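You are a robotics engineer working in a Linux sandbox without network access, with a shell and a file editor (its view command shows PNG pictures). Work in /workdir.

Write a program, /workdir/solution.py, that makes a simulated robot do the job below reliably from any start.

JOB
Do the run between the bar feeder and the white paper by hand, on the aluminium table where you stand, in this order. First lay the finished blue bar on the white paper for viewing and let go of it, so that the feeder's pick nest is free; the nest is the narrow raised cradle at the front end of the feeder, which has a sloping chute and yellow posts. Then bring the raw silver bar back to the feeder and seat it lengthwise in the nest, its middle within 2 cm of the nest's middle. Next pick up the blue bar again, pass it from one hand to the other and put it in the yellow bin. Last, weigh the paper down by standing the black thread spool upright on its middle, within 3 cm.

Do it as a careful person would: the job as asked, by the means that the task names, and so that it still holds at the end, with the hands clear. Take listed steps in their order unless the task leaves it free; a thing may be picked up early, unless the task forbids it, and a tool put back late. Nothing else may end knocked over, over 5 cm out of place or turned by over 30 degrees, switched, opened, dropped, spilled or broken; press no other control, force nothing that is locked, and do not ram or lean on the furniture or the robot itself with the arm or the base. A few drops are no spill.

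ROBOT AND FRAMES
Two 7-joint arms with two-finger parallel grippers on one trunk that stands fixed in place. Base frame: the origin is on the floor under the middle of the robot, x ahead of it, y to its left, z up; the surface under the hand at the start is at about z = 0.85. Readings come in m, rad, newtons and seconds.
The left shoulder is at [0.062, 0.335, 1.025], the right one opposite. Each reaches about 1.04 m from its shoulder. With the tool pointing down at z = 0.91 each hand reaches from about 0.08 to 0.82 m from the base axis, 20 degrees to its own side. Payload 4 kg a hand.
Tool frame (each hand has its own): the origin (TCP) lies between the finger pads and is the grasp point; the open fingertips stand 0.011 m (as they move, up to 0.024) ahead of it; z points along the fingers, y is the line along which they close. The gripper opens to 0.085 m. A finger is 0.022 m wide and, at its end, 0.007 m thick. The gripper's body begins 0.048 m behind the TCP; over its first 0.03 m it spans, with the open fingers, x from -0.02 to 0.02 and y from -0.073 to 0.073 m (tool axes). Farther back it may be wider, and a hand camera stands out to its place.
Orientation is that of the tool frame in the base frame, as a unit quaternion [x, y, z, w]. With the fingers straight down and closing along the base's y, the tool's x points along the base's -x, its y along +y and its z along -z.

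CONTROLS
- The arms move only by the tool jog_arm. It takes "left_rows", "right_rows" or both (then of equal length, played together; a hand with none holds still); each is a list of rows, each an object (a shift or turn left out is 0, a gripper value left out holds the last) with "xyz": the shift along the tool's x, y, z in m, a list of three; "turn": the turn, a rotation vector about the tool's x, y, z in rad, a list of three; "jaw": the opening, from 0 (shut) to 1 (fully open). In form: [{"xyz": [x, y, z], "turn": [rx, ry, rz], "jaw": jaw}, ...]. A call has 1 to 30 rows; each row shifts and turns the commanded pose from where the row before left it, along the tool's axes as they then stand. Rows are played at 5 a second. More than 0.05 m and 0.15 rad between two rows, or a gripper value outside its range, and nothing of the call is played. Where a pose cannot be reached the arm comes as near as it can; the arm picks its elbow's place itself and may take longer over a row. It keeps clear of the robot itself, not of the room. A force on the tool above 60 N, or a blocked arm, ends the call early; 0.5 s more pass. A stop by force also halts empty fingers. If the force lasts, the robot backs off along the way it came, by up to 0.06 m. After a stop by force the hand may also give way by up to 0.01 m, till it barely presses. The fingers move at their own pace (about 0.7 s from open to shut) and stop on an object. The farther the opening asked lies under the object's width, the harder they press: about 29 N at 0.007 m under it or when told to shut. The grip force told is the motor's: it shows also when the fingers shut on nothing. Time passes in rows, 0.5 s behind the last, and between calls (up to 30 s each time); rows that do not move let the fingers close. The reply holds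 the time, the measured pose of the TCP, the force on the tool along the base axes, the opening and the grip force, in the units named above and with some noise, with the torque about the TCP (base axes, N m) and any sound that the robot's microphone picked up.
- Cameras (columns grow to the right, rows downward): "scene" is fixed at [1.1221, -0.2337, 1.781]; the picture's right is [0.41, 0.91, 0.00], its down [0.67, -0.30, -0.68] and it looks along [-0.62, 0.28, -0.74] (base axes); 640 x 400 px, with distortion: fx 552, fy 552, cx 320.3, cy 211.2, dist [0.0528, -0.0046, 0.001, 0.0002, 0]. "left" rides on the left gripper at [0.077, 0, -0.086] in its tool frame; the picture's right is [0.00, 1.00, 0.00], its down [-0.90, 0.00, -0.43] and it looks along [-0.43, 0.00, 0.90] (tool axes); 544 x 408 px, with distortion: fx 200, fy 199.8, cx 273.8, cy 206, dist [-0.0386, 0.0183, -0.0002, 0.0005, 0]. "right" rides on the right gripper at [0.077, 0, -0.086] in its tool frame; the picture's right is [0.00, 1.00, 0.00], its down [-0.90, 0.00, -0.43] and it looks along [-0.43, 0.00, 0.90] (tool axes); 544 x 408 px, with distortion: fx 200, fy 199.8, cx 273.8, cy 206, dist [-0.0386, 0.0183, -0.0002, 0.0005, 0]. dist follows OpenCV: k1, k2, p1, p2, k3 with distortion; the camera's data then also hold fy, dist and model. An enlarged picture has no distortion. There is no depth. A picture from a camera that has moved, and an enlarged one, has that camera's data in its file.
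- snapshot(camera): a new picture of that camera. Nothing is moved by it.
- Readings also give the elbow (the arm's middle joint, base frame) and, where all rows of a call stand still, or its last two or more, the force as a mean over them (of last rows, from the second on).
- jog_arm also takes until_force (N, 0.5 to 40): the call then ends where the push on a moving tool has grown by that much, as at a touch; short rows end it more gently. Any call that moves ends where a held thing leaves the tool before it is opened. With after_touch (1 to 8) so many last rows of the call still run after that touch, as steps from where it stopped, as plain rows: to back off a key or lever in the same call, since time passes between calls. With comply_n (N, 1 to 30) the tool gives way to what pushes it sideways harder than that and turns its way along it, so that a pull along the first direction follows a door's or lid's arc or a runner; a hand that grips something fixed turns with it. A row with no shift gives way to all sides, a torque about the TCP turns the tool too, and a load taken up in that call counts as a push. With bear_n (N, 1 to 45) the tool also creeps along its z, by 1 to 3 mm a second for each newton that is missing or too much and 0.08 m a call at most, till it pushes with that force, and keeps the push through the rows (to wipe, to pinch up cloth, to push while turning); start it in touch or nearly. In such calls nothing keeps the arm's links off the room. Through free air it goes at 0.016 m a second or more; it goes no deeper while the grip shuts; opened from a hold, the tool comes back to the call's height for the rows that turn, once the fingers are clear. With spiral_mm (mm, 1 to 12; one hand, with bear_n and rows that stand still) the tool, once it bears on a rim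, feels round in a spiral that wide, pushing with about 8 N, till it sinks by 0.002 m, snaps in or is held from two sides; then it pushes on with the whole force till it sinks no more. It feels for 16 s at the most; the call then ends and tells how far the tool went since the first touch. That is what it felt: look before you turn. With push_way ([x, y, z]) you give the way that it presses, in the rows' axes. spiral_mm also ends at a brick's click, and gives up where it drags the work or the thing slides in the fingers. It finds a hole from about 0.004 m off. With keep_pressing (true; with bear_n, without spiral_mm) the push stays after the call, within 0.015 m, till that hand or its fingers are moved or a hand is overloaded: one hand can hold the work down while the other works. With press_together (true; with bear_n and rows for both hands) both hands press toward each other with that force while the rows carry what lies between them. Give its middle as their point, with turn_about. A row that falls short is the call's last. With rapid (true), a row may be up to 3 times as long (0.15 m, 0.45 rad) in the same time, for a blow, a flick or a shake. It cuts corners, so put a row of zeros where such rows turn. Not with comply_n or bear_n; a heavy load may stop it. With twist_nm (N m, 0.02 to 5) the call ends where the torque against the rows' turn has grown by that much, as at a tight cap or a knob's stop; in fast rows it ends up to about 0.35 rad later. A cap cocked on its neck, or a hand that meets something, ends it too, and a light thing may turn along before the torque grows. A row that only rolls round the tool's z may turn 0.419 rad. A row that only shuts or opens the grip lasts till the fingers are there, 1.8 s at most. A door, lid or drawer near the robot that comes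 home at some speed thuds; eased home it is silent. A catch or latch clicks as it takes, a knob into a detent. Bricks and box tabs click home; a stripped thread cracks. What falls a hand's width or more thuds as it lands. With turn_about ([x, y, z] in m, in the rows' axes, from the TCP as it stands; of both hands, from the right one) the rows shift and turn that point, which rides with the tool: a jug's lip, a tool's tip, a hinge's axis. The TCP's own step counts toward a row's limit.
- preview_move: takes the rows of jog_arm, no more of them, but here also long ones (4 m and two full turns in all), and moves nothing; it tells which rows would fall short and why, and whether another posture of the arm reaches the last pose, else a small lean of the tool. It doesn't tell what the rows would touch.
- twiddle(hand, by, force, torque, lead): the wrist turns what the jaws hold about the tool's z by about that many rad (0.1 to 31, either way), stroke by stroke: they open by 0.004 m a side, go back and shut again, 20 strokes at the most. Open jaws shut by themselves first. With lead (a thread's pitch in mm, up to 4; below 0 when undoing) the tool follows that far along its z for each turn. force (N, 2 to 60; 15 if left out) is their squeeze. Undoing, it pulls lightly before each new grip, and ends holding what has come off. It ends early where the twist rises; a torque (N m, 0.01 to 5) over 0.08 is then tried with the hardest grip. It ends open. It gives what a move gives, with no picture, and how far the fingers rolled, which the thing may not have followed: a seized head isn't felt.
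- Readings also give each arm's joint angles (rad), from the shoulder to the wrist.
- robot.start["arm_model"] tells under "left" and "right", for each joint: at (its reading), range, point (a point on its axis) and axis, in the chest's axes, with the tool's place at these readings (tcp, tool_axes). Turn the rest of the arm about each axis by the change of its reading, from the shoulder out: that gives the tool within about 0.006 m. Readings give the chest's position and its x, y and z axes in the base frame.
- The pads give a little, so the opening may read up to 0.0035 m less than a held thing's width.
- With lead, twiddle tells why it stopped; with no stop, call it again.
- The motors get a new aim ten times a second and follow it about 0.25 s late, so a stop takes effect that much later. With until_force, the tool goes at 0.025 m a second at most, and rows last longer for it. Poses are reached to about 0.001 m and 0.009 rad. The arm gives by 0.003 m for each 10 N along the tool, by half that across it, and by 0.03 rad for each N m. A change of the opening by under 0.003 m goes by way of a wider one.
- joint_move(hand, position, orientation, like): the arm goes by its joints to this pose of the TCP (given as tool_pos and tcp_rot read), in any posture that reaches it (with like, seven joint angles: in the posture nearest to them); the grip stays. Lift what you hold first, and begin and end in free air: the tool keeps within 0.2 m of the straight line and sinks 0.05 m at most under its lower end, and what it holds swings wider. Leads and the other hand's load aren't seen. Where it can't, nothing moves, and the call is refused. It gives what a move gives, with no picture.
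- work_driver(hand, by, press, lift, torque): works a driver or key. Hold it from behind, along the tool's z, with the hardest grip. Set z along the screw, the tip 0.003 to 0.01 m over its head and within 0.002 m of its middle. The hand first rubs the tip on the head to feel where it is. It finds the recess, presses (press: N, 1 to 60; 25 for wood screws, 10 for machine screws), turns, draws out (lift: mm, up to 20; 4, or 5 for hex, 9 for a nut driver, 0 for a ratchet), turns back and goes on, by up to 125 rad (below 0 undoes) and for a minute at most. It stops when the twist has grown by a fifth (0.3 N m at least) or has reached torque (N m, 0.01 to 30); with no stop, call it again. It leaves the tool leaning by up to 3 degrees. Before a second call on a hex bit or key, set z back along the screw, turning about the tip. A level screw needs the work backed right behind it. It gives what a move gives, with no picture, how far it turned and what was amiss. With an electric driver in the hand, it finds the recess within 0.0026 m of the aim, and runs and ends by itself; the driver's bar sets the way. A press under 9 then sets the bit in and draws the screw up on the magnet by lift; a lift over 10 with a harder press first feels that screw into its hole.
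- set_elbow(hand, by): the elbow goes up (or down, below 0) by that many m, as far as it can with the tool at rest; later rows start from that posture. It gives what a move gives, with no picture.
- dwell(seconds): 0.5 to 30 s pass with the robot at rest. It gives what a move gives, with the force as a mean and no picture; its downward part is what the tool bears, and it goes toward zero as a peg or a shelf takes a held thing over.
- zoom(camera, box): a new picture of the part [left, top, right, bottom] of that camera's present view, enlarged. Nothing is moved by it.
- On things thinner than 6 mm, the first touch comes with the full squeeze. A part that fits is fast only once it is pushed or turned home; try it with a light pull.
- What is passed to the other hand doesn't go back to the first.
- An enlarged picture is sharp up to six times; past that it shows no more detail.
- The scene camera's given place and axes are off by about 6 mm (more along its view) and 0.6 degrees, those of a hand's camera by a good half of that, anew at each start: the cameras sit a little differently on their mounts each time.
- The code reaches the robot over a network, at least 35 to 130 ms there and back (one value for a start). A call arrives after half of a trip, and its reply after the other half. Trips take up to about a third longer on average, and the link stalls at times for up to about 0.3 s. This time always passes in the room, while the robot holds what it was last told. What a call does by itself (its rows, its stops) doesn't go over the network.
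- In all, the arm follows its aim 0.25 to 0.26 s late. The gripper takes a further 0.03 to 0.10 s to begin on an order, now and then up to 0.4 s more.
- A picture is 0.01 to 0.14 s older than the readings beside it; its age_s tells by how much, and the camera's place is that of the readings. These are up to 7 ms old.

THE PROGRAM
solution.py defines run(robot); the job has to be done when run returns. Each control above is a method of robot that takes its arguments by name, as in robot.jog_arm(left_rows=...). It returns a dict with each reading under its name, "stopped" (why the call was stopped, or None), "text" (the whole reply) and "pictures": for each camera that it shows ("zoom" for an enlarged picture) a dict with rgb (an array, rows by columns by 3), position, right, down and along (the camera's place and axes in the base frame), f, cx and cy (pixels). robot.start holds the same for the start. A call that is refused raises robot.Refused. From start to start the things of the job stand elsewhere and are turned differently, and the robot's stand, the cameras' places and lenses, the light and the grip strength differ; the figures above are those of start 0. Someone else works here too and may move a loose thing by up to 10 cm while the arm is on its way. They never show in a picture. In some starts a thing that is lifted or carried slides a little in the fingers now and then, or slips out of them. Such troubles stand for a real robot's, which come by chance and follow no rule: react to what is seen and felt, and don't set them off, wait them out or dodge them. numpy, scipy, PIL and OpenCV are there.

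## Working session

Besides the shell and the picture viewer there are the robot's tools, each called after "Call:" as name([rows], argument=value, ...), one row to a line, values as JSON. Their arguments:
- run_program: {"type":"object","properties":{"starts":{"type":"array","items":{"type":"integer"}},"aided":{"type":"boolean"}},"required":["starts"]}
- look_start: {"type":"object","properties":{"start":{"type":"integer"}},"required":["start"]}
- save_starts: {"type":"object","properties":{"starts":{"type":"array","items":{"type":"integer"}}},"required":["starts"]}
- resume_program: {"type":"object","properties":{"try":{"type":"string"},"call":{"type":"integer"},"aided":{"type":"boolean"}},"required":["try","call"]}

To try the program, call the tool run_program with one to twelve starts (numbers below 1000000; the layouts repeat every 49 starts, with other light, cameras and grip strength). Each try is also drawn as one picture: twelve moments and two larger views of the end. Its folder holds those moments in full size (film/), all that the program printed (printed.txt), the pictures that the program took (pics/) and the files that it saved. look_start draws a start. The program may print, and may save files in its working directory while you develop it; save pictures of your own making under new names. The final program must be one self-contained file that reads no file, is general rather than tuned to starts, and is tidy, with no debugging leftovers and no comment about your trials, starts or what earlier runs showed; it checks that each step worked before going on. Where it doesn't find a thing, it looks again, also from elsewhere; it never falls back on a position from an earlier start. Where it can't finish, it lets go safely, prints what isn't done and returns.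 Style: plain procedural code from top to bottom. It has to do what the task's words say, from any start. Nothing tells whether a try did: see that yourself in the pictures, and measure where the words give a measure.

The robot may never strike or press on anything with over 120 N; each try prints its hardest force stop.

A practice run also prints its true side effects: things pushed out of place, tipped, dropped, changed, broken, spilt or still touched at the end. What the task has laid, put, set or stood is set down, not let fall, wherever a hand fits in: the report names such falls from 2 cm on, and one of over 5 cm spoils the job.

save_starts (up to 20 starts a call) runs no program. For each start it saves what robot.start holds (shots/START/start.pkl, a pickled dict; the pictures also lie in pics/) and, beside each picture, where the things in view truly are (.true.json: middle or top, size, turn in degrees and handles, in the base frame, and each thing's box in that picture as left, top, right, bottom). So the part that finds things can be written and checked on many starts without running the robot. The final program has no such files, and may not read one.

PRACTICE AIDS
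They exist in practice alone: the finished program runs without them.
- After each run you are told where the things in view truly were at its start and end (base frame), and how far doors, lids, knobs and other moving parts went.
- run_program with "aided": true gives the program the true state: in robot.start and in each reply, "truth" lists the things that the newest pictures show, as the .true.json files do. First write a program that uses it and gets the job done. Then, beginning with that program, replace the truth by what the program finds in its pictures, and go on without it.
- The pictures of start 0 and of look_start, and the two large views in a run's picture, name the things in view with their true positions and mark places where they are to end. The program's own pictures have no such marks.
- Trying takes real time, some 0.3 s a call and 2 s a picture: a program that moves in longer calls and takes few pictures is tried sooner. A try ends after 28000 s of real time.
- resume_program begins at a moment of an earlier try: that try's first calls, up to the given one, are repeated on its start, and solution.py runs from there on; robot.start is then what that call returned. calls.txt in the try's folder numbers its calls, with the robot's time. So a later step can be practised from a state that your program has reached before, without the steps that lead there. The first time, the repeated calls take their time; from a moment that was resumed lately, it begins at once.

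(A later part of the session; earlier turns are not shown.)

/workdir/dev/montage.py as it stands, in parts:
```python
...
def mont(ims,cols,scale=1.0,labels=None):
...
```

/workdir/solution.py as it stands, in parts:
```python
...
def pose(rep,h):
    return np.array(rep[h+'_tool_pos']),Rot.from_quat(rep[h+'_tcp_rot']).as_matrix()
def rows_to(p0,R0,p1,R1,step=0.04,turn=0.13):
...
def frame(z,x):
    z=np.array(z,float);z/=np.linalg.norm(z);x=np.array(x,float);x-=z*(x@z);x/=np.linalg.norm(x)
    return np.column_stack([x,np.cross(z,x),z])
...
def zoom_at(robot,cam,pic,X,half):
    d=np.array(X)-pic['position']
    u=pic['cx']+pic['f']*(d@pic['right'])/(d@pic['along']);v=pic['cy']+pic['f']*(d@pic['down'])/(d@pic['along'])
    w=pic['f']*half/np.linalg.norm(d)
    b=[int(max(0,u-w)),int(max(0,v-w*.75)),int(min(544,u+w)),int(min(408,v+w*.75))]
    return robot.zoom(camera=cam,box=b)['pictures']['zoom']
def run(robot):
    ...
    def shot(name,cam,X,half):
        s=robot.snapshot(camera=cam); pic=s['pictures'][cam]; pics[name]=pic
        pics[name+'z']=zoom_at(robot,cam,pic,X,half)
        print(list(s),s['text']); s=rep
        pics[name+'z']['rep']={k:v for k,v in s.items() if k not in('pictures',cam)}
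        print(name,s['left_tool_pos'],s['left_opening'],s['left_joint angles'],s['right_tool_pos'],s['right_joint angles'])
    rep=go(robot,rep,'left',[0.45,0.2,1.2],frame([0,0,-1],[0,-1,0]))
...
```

```bash
cd /workdir; df -h . | tail -1; mkdir -p src; cat > src/a_base.py <<'E'
"""Blue bar to the paper, raw bar into the nest, blue bar by handover to the bin, spool on the paper.

Poses are 4 x 4 matrices in the base frame. Shapes are written in millimetres and used in metres.
A solid is (pose, half sizes, corner radius); the hand is a set of balls.
"""
import itertools

import cv2
import numpy as np
from scipy.optimize import least_squares
from scipy.spatial.transform import Rotation

MM = 0.001
TABLE = 0.85
UP = np.array([0.0, 0.0, 1.0])
DOWN = np.diag([1.0, -1.0, -1.0])
FULL_OPENING = 0.085
WRIST_BACK, UPPER_ARM, FOREARM = 0.3095, 0.4208, 0.3143
SHOULDER = {"left": np.array([0.062, 0.335, 1.025]), "right": np.array([0.062, -0.335, 1.025])}

BAR = np.array([52.5, 12.5, 12.5]) * MM
PAPER = np.array([108.0, 139.7, 0.0]) * MM
SPOOL_RADIUS = {"black spool": 35.5 * MM, "white spool": 28.5 * MM}
SPOOL_HEIGHT = 90 * MM
BIN_FLOOR = 4 * MM
NEST_HEIGHT = 76 * MM
NEST_SLOPE = np.radians(38)

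# Feeder parts as (x0, x1, y0, y1, z0, z1) from the middle of a seated bar; x runs along the nest.
FEEDER_LEVEL = {
    "end stop": (-65, -54.5, -19.5, 16, -76, 24.5),
    "beam": (-65, 195, -25, 22, -76, -35),
    "web": (-54, 195, -8, 18, -35, -20),
    "near rail": (35, 51, 22, 228, -76, -58),
    "far rail": (185, 201, 22, 228, -76, -58),
    "near strut": (43, 53, 133, 149, -58, 112),
    "near post": (37, 47, 196, 216, -58, 125),
    "far post": (189, 199, 196, 216, -58, 125),
    "near post head": (37, 47, 188, 226, 125, 184),
    "far post head": (189, 199, 188, 226, 125, 184),
    "cover": (196, 480, -25, 44, -76, 40.5),
    "room wall": (-900, 900, 311, 400, -900, 900),
}
# The same for the parts that follow the slope: y runs up the chute, z stands out of it.
FEEDER_SLOPED = {
    "floor": (-54, 195, -17.7, 12.7, -19, -12.7),
    "flap": (-54, -19.4, 13, 33, -17, -12.9),
    "near lip": (-54, -19.4, -17.6, -12.6, -12.7, 3.6),
    "far lip": (17, 180, -17.6, -12.6, -12.7, 3.6),
    "ram": (180, 196, -12, 12, -12, 11),
    "chute": (53.5, 182.5, 13, 252, -19, -12.7),
    "near chute wall": (53.5, 63, 16, 252, -12.7, 10.8),
    "far chute wall": (173, 182.5, 16, 252, -12.7, 10.8),
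    "near sensor": (-41.5, -31.5, -39, -17.6, -7.5, 2.5),
    "far sensor": (132, 142, -39, -17.6, -7.5, 2.5),
}
# The bin, from the middle of its base; its low front is at +x.
BIN_PARTS = {
    "back": (-117.5, -101, -75, 75, 0, 125),
    "front": (108, 117.5, -75, 75, 0, 125),
    "one side": (-117.5, 117.5, 68, 75, 0, 125),
    "other side": (-117.5, 117.5, -75, -68, 0, 125),
    "floor": (-117.5, 117.5, -75, 75, -10, 4),
}


# ---------------------------------------------------------------- geometry

def make_pose(position=(0.0, 0.0, 0.0), rotation=None):
    position = np.asarray(position, float)
    rotation = np.eye(3) if rotation is None else rotation
    pose = np.zeros(np.broadcast_shapes(position.shape[:-1], rotation.shape[:-2]) + (4, 4))
    pose[..., :3, :3], pose[..., :3, 3], pose[..., 3, 3] = rotation, position, 1.0
    return pose


def turn(vector):
    return Rotation.from_rotvec(vector).as_matrix()


def about(axis, angle):
    return turn(np.multiply.outer(angle, np.eye(3)["xyz".index(axis)]))


def unit(vector):
    return vector / np.maximum(np.linalg.norm(vector, axis=-1, keepdims=True), 1e-12)


def wrap(angle):
    return (angle + np.pi) % (2 * np.pi) - np.pi


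def grid(*values):
    return [axis.ravel().astype(float) for axis in np.meshgrid(*values, indexing="ij")]


def flat_pose(x, y, z, yaw):
    return make_pose(np.stack(np.broadcast_arrays(x, y, z), -1), about("z", yaw))


def yaw_of(pose):
    return np.arctan2(pose[..., 1, 0], pose[..., 0, 0])


def shifted(pose, shift):
    pose = pose.copy()
    pose[..., :3, 3] += shift
    return pose


def apply(pose, points):
    return points @ np.swapaxes(pose[..., :3, :3], -1, -2) + pose[..., None, :3, 3]


def corners(half):
    return np.array(list(itertools.product((-1, 1), repeat=3))) * half


def ring(radius, height, count=24):
    angle = np.arange(count) * 2 * np.pi / count
    return np.column_stack([radius * np.cos(angle), radius * np.sin(angle), np.full(count, height)])


def part_solids(pose, parts):
    limits = [np.reshape(part, (3, 2)) * MM for part in parts]
    return [(pose @ make_pose(box.mean(1)), (box[:, 1] - box[:, 0]) / 2, 0.0) for box in limits]


def seat_of(feeder):
    return feeder @ make_pose(rotation=about("x", NEST_SLOPE))


def solids_of(name, pose):
    if name == "feeder":
        return part_solids(pose, FEEDER_LEVEL.values()) + part_solids(seat_of(pose), FEEDER_SLOPED.values())
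    if name == "bin":
        return part_solids(pose, BIN_PARTS.values())
    if name in SPOOL_RADIUS:
        thread = (pose @ make_pose([0, 0, -5 * MM]), np.array([0, 0, SPOOL_HEIGHT / 2 - 5 * MM]), SPOOL_RADIUS[name])
        return [thread, (pose, np.array([0, 0, SPOOL_HEIGHT / 2]), 14 * MM)]
    return [] if name == "paper" else [(pose, BAR, 0.0)]


def obstacles(world, without=()):
    solids = [(make_pose([1.0, 0.0, TABLE - 0.5]), np.array([2.0, 2.0, 0.5]), 0.0)]
    for name, pose in world["things"].items():
        if name not in without:
            solids += solids_of(name, pose)
    return solids


def distance_to(solid, points):
    pose, half, radius = solid
    out = np.abs((points - pose[:3, 3]) @ pose[:3, :3]) - half
    across = np.hypot(np.maximum(out[..., 0], 0), np.maximum(out[..., 1], 0)) - radius
    across += np.minimum(np.maximum(out[..., 0], out[..., 1]), 0)
    outside = np.hypot(np.maximum(across, 0), np.maximum(out[..., 2], 0))
    return outside + np.minimum(np.maximum(across, out[..., 2]), 0)


def clearance(poses, balls, solids):
    """The least gap between the solids and the balls carried to each of the poses."""
    points = apply(poses, balls[:, :3])
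    low, high = points.reshape(-1, 3).min(0), points.reshape(-1, 3).max(0)
    gap = np.full(points.shape[:-2], 0.05)
    for solid in solids:
        if distance_to(solid, (low + high) / 2) < np.linalg.norm(high - low) / 2 + 0.1:
            gap = np.minimum(gap, (distance_to(solid, points) - balls[:, 3]).min(-1))
    return gap


def hidden(eye, points, solids, slack=1.5 * MM):
    """Which points have one of the solids between them and the eye."""
    blocked = np.zeros(len(points), bool)
    length = np.linalg.norm(points - eye, axis=1)
    for pose, half, radius in solids:
        size = half + [0.9 * radius, 0.9 * radius, 0] - 0.2 * MM
        origin = (eye - pose[:3, 3]) @ pose[:3, :3]
        way = unit(points - eye) @ pose[:3, :3] + 1e-12
        first, second = (-size - origin) / way, (size - origin) / way
        enter, leave = np.minimum(first, second).max(1), np.maximum(first, second).min(1)
        blocked |= (enter < leave) & (enter > 0) & (enter < length - slack)
    return blocked


# ---------------------------------------------------------------- the hand and the arm

def fingertip(opening):
    """How far the fingertips stand ahead of the TCP; they swing on links 57.5 mm long."""
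    return np.sqrt(0.0575 ** 2 - (opening / 2 - 0.0055) ** 2) - 0.033


def hand_balls(opening):
    """The hand as rows of (x, y, z, radius) in the tool frame."""
    inner, tip = opening / 2 / MM, fingertip(opening) / MM
    driver = np.interp(inner, [0, 21, 42.5], [-62, -71, -87])
    bones = [((-7.5, -2.5, 2.5, 7.5), (inner + 3.75, tip - 3.5), (inner + 3.75, tip - 34), 7, 3.75),
             ((-3.5, 3.5), (inner + 10, tip - 11), (inner + 10, tip - 40), 5, 4),
             ((-6, 6), (inner + 23, tip - 50), (60, driver), 5, 8),
             ((-12.5, 0, 12.5), (inner + 7, tip - 47), (13, -74), 5, 7),
             ((-8, 8), (9, -57), (9, -57), 1, 12),
             ((0,), (19, -76), (19, -95), 2, 23)]
    balls = [(x, side * y, z, radius) for xs, first, last, count, radius in bones
             for x in xs for side in (-1, 1) for y, z in np.linspace(first, last, count)]
    balls += [(0, 0, z, 39) for z in (-120, -145, -170)] + [(0, 0, z, 48) for z in range(-200, -331, -32)]
    balls += [(80, 0, -95, 21), (55, 0, -112, 9), (-38, 0, -90, 18), (-38, 0, -106, 18)]
    balls += [(57, y, -147, 16) for y in (-32, -11, 11, 32)]
    return np.array(balls) * MM


def body_balls(name):
    """A bar or spool as balls in its own frame."""
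    if name in SPOOL_RADIUS:
        points = np.vstack([ring(SPOOL_RADIUS[name] - 8 * MM, z * MM, 14) for z in (-37, -17, 3, 25)])
        return np.column_stack([points, np.full(len(points), 8 * MM)])
    x, y, z = grid(np.linspace(-47.5, 47.5, 12), (-7.5, 7.5), (-7.5, 7.5))
    return np.column_stack([x, y, z, np.full(len(x), 5)]) * MM


def swing_of(axis):
    """The shortest turn from straight down to this direction, as a rotation vector."""
    return unit(np.cross(-UP, axis)) * np.arccos(np.clip(-axis[..., 2:], -1, 1))


def wrist_of(poses):
    return poses[..., :3, 3] - WRIST_BACK * poses[..., :3, 2]


def bearing_of(hand, poses):
    way = poses[..., :3, 3] - SHOULDER[hand]
    return np.arctan2(way[..., 1], way[..., 0])


def twist_of(hand, poses):
    """The tool's roll, zero with the camera turned away from the shoulder; the last joint ends near pi."""
    level = np.swapaxes(turn(swing_of(poses[..., :3, 2])), -1, -2) @ poses[..., :3, :3]
    return wrap(yaw_of(level) - bearing_of(hand, poses))


def strain(hand, poses):
    """Zero for easy poses, growing toward the arm's limits, infinite beyond them."""
    way = wrist_of(poses) - SHOULDER[hand]
    span = np.linalg.norm(way, axis=-1, keepdims=True)
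    along = np.clip((span ** 2 + UPPER_ARM ** 2 - FOREARM ** 2) / (2 * span), 0, UPPER_ARM)
    raised = unit(UP - unit(way) * unit(way)[..., 2:])
    elbow = unit(way) * along + raised * np.sqrt(UPPER_ARM ** 2 - along ** 2)
    bend = np.arccos(np.clip(np.sum(unit(way - elbow) * poses[..., :3, 2], -1), -1, 1))
    load = np.stack([(span[..., 0] - 0.69) / 0.038, (0.36 - span[..., 0]) / 0.07, (bend - 1.8) / 0.2,
                     (0.35 - bend) / 0.4, (np.abs(twist_of(hand, poses)) - 1.7) / 0.9,
                     (0.2 - wrist_of(poses)[..., 0]) / 0.08])
    return np.where(load.max(0) > 1, np.inf, np.sum(np.maximum(load, 0) ** 2, 0))


def leaning_pose(position, lean, heading=0.0):
    """The tool pointing down, then leant outward along the heading, with the camera on top."""
    return make_pose(position, about("z", heading) @ about("y", -lean) @ DOWN)


def path_between(hand, first, last, step=0.04, step_turn=0.12):
    """Poses along a straight line, eased at both ends, that never roll the last joint through its end."""
    ends = np.array([first, last])
    swing = swing_of(ends[:, :3, 2])
    roll = twist_of(hand, ends) + bearing_of(hand, ends)
    size = max(np.linalg.norm(last[:3, 3] - first[:3, 3]) / step,
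               (np.linalg.norm(swing[1] - swing[0]) + abs(roll[1] - roll[0])) / step_turn)
    pace = np.r_[0.4, np.ones(int(size)), 0.4] if size > 0.8 else np.ones(1)
    share = np.cumsum(pace) / pace.sum()
    rotation = turn(swing[0] + np.outer(share, swing[1] - swing[0])) @ about("z", roll[0] + share * (roll[1] - roll[0]))
    return make_pose(first[:3, 3] + np.outer(share, last[:3, 3] - first[:3, 3]), rotation @ DOWN)


def tool_pose(world, hand):
    reply = world["reply"]
    return make_pose(reply[hand + "_tool_pos"], Rotation.from_quat(reply[hand + "_tcp_rot"]).as_matrix())


def opening_of(world, hand):
    return float(np.clip(world["reply"][hand + "_opening"], 0, FULL_OPENING))


def follow(world, hand, poses, **options):
    """Jog through the poses. Returns why the arm stopped early, or None."""
    poses = list(poses)
    while poses:
        chain = [tool_pose(world, hand)] + poses[:28]
        poses = poses[28:]
        steps = [np.linalg.inv(a) @ b for a, b in zip(chain, chain[1:])]
        rows = [{"xyz": np.clip(step[:3, 3], -0.049, 0.049).tolist(),
                 "turn": Rotation.from_matrix(step[:3, :3]).as_rotvec().tolist()} for step in steps]
        world["reply"] = world["robot"].jog_arm(**{hand + "_rows": rows + [{"xyz": [0, 0, 0]}]}, **options)
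        if world["reply"]["stopped"]:
            return world["reply"]["stopped"]
    return None


def move(world, hand, *goals):
    path = [tool_pose(world, hand)]
    for goal in goals:
        path += list(path_between(hand, path[-1], goal))
    return follow(world, hand, path[1:])


def set_opening(world, hand, opening):
    rows = [{"jaw": float(np.clip(opening / FULL_OPENING, 0, 1))}] + [{"xyz": [0, 0, 0]}] * 3
    world["reply"] = world["robot"].jog_arm(**{hand + "_rows": rows})


# ---------------------------------------------------------------- pictures

def camera_pose(picture):
    axes = np.column_stack([picture["right"], picture["down"], picture["along"]])
    return make_pose(picture["position"], Rotation.from_matrix(axes).as_matrix())


def project(view, points):
    local = (points - view["pose"][:3, 3]) @ view["pose"][:3, :3]
    return local[..., :2] / np.maximum(local[..., 2:], 1e-3) * view["f"] + view["centre"]


def rays(view, pixels):
    flat = (np.asarray(pixels, float) - view["centre"]) / view["f"]
    return unit(np.concatenate([flat, np.ones_like(flat[..., :1])], -1) @ view["pose"][:3, :3].T)


def at_height(view, pixels, height):
    way, eye = rays(view, pixels), view["pose"][:3, 3]
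    return eye + way * (height - eye[2]) / np.minimum(way[..., 2:], -1e-3)


def make_view(world, camera, picture):
    """A picture without distortion, with the camera's corrected pose and a mask of what the hands leave free."""
    rgb = np.ascontiguousarray(picture["rgb"], np.uint8)
    height, width = rgb.shape[:2]
    free = np.ones((height, width), np.uint8)
    if picture.get("dist") is not None:
        lens = np.array([[picture["f"], 0, picture["cx"]], [0, picture["fy"], picture["cy"]], [0, 0, 1]], float)
        ideal = lens.copy()
        ideal[1, 1] = picture["f"]
        maps = cv2.initUndistortRectifyMap(lens, np.array(picture["dist"], float), None, ideal, (width, height),
                                           cv2.CV_32FC1)
        rgb = cv2.remap(rgb, *maps, cv2.INTER_CUBIC, borderMode=cv2.BORDER_REPLICATE)
        free = cv2.remap(free, *maps, cv2.INTER_NEAREST)
    view = {"camera": camera, "rgb": rgb, "f": float(picture["f"]), "centre": np.array([picture["cx"], picture["cy"]]),
            "pose": camera_pose(picture) @ world["mount fix"][camera], "maps": {}}
    pixels = np.stack(np.meshgrid(np.arange(1.5, width, 4), np.arange(1.5, height, 4)), -1)
    way = rays(view, pixels).astype(np.float32)
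    for hand in SHOULDER:
        balls = hand_balls(opening_of(world, hand))
        offset = apply(tool_pose(world, hand), balls[:, :3]) - view["pose"][:3, 3]
        span, radius = np.linalg.norm(offset, axis=1), balls[:, 3] + 2 * MM
        keep = (span > radius + 0.01) & ((hand != camera) | (balls[:, 2] > -0.08))
        covered = (way @ unit(offset[keep]).T.astype(np.float32) > np.sqrt(1 - (radius / span)[keep] ** 2)).any(-1)
        free[cv2.resize(covered.astype(np.uint8), (width, height), interpolation=cv2.INTER_NEAREST) > 0] = 0
    view["free"] = cv2.erode(free, np.ones((5, 5), np.uint8), borderValue=0)
    return view


def wide_view(world, camera):
    return make_view(world, camera, world["robot"].snapshot(camera=camera)["pictures"][camera])


def close_view(world, hand, point, radius):
    """An enlarged picture of the ball of this radius round the point."""
    lens = world["robot"].start["pictures"][hand]
    height, width = lens["rgb"].shape[:2]
    camera = {"pose": tool_pose(world, hand) @ world["mount"][hand], "f": lens["f"],
              "centre": np.array([lens["cx"], lens["cy"]])}
    half = lens["f"] * radius / np.linalg.norm(point - camera["pose"][:3, 3])
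    half = np.clip(half, height / 12, height / 2) * np.array([width / height, 1])
    middle = np.clip(project(camera, point), half, np.array([width, height]) - half)
    box = [int(round(value)) for value in (*(middle - half), *(middle + half))]
    return make_view(world, hand, world["robot"].zoom(camera=hand, box=box)["pictures"]["zoom"])


def new_world(robot):
    world = {"robot": robot, "reply": robot.start, "things": {}, "held": {}, "done": [],
             "mount fix": {camera: np.eye(4) for camera in robot.start["pictures"]}}
    world["mount"] = {hand: np.linalg.inv(tool_pose(world, hand)) @ camera_pose(robot.start["pictures"][hand])
                      for hand in SHOULDER}
    return world
E
cat > dev/logger.py <<'E'


# ---- development logger
import pickle as _pickle, time as _time
_real_run = run
class _Proxy:
    def __init__(s, robot):
        s._r = robot; s.start = robot.start; s.Refused = robot.Refused; s.log = []
        s._add('start', {}, robot.start)
    def _add(s, name, kw, rep):
        r = {k: v for k, v in rep.items() if k not in ('scene', 'left', 'right', 'zoom', 'pictures')}
        r['pictures'] = {c: dict(p, rgb=cv2.imencode('.png', p['rgb'])[1]) for c, p in rep.get('pictures', {}).items()}
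        s.log.append((name, kw, r, _TAG[0]))
    def __getattr__(s, name):
        def call(**kw):
            rep = getattr(s._r, name)(**kw)
            s._add(name, kw, rep)
            if rep.get('stopped'): print('   [call %d %s stopped: %s]' % (len(s.log) - 1, name, rep['stopped']))
            return rep
        return call
_TAG = [None]
def run(robot):
    p = _Proxy(robot); t = _time.time()
    try: _real_run(p)
    finally:
        _pickle.dump(p.log, open('log.pkl', 'wb')); print('real %.0f s cpu %.0f s' % (_time.time() - t, _time.process_time()))
E
cat > dev/collect1.py <<'E'

def look_pose(hand, point, way, dist, world):
    best=None
    for lean in np.radians(np.arange(0,50,5)):
        out=unit(np.r_[(point-SHOULDER[hand])[:2],0])
        w=unit(np.array(way,float)+out*np.tan(lean))
        x=unit(out-w*(out@w))
        cam=make_pose(point-w*dist,np.column_stack([np.cross(-x,w),-x,w]))
        T=cam@np.linalg.inv(world['mount'][hand])
        if strain(hand,T[None])[0]<0.6: return T
    return T

def run(robot):
    world=new_world(robot); T={}
    def upd(r):
        for t in r.get('truth',[]): T[t['name']]=t
    upd(robot.start)
    def tag(t): _TAG[0]=t
    def snap(c):
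        r=robot.snapshot(camera=c); upd(r)
    tag('survey')
    move(world,'right',leaning_pose([0.48,-0.3,1.2],np.radians(25)))
    move(world,'left',leaning_pose([0.48,0.2,1.2],np.radians(25)))
    snap('left'); snap('right')
    move(world,'left',leaning_pose([0.68,0.2,1.2],np.radians(42))); snap('left')
    move(world,'right',leaning_pose([0.68,-0.25,1.2],np.radians(35))); snap('right')
    def look(hand,name,p,way,dist,rad):
        tag(name); P=look_pose(hand,p,way,dist,world)
        cur=tool_pose(world,hand)
        move(world,hand,P); close_view(world,hand,p,rad)
        print(name,np.round(world['reply'][hand+'_joint angles'],2),world['reply'][hand+'_elbow'],np.round((tool_pose(world,hand)-P)[:3,3]*1000,1))
    b=T.get('yellow parts bin') or T.get('done bin')
    if b:
        p=np.array(b.get('centre',b.get('top'))); p[2]=0.92; look('right','bin',p,[0,0,-1],0.38,0.17)
    move(world,'right',leaning_pose([0.42,-0.33,1.2],np.radians(20)))
    nest=np.array(T['bar feeder']['centre'])+[-0.207,-0.095,-0.055]
    look('left','feeder',nest+[0.05,0.02,0],[0,0,-1],0.27,0.14)
    look('left','feeder',nest+[0.03,0.01,0],[0,0.55,-1],0.25,0.11)
    p=np.array(T['finished anodised bar']['centre'])
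    look('left','blue',p,[0,0.5,-1],0.27,0.075)
    look('left','blue',p,[0,-0.1,-1],0.27,0.075)
    look('left','blue',p,[0.6,0,-1],0.27,0.075)
    p=np.array(T['raw aluminium bar']['centre'])
    look('left','raw',p,[0,0,-1],0.27,0.09)
    look('left','raw',p,[0.3,0,-1],0.2,0.075)
    p=np.array(T['thread spool']['centre'])
    look('left','spool',p,[0,0.15,-1],0.29,0.08)
    p=np.array(T['sheet of paper']['centre'])
    look('left','paper',p,[0,-0.2,-1],0.38,0.19)
E
cat src/a_base.py dev/collect1.py dev/logger.py > solution.py; python3 -c "
import solution as s,pickle,types,time
d=pickle.load(open('shots/0/start.pkl','rb'))
w=s.new_world(types.SimpleNamespace(start=d))
t=time.time();V=[s.make_view(w,c,d['pictures'][c]) for c in ('left','scene')];print(time.time()-t)
import cv2,numpy as np
from dev.montage import mont
o=[]
for v in V:
    im=v['rgb'].copy(); im[v['free']==0,0]=200; o.append(im)
cv2.imwrite('dev/v.png',mont(o,2)[:,:,::-1])
for h in ('left','right'): print(s.twist_of(h,s.tool_pose(w,h)), s.strain(h,s.leaning_pose([0.48,0.2,1.2],0.43)[None]),len(s.path_between(h,s.tool_pose(w,h),s.leaning_pose([0.48,0.2,1.2],0.43))))
print([ (pickle.load(open(f'shots/{i}/start.pkl','rb'))['left_joint angles'][6],pickle.load(open(f'shots/{i}/start.pkl','rb'))['right_joint angles'][6]) for i in range(40)])
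"
```

```text
/dev/vda        252G  1.5G   80G   2% /
0.10919785499572754
-2.6477202803233766 [0.] 31
2.4688328675499616 [inf] 31
[(2.672, 2.473), (2.574, 2.628), (2.635, 2.573), (2.498, 2.56), (2.662, 2.492), (2.562, 2.599), (2.683, 2.569), (2.498, 2.468), (2.583, 2.517), (2.667, 2.587), (2.56, 2.616), (2.59, 2.578), (2.676, 2.442), (2.646, 2.491), (2.632, 2.48), (-2.805, 2.299), (2.552, 2.553), (2.642, 2.478), (2.505, 2.498), (2.464, 2.522), (2.613, 2.573), (2.616, 2.63), (2.641, 2.468), (2.644, 2.576), (2.681, 2.431), (2.632, 2.484), (2.615, 2.604), (2.628, 2.532), (2.698, 2.536), (2.63, 2.536), (2.522, 2.606), (2.494, 2.597), (2.646, 2.517), (2.515, 2.396), (2.501, 2.658), (2.541, 2.512), (2.716, 2.325), (2.606, 2.594), (2.691, 2.527), (2.595, 2.55)]
```

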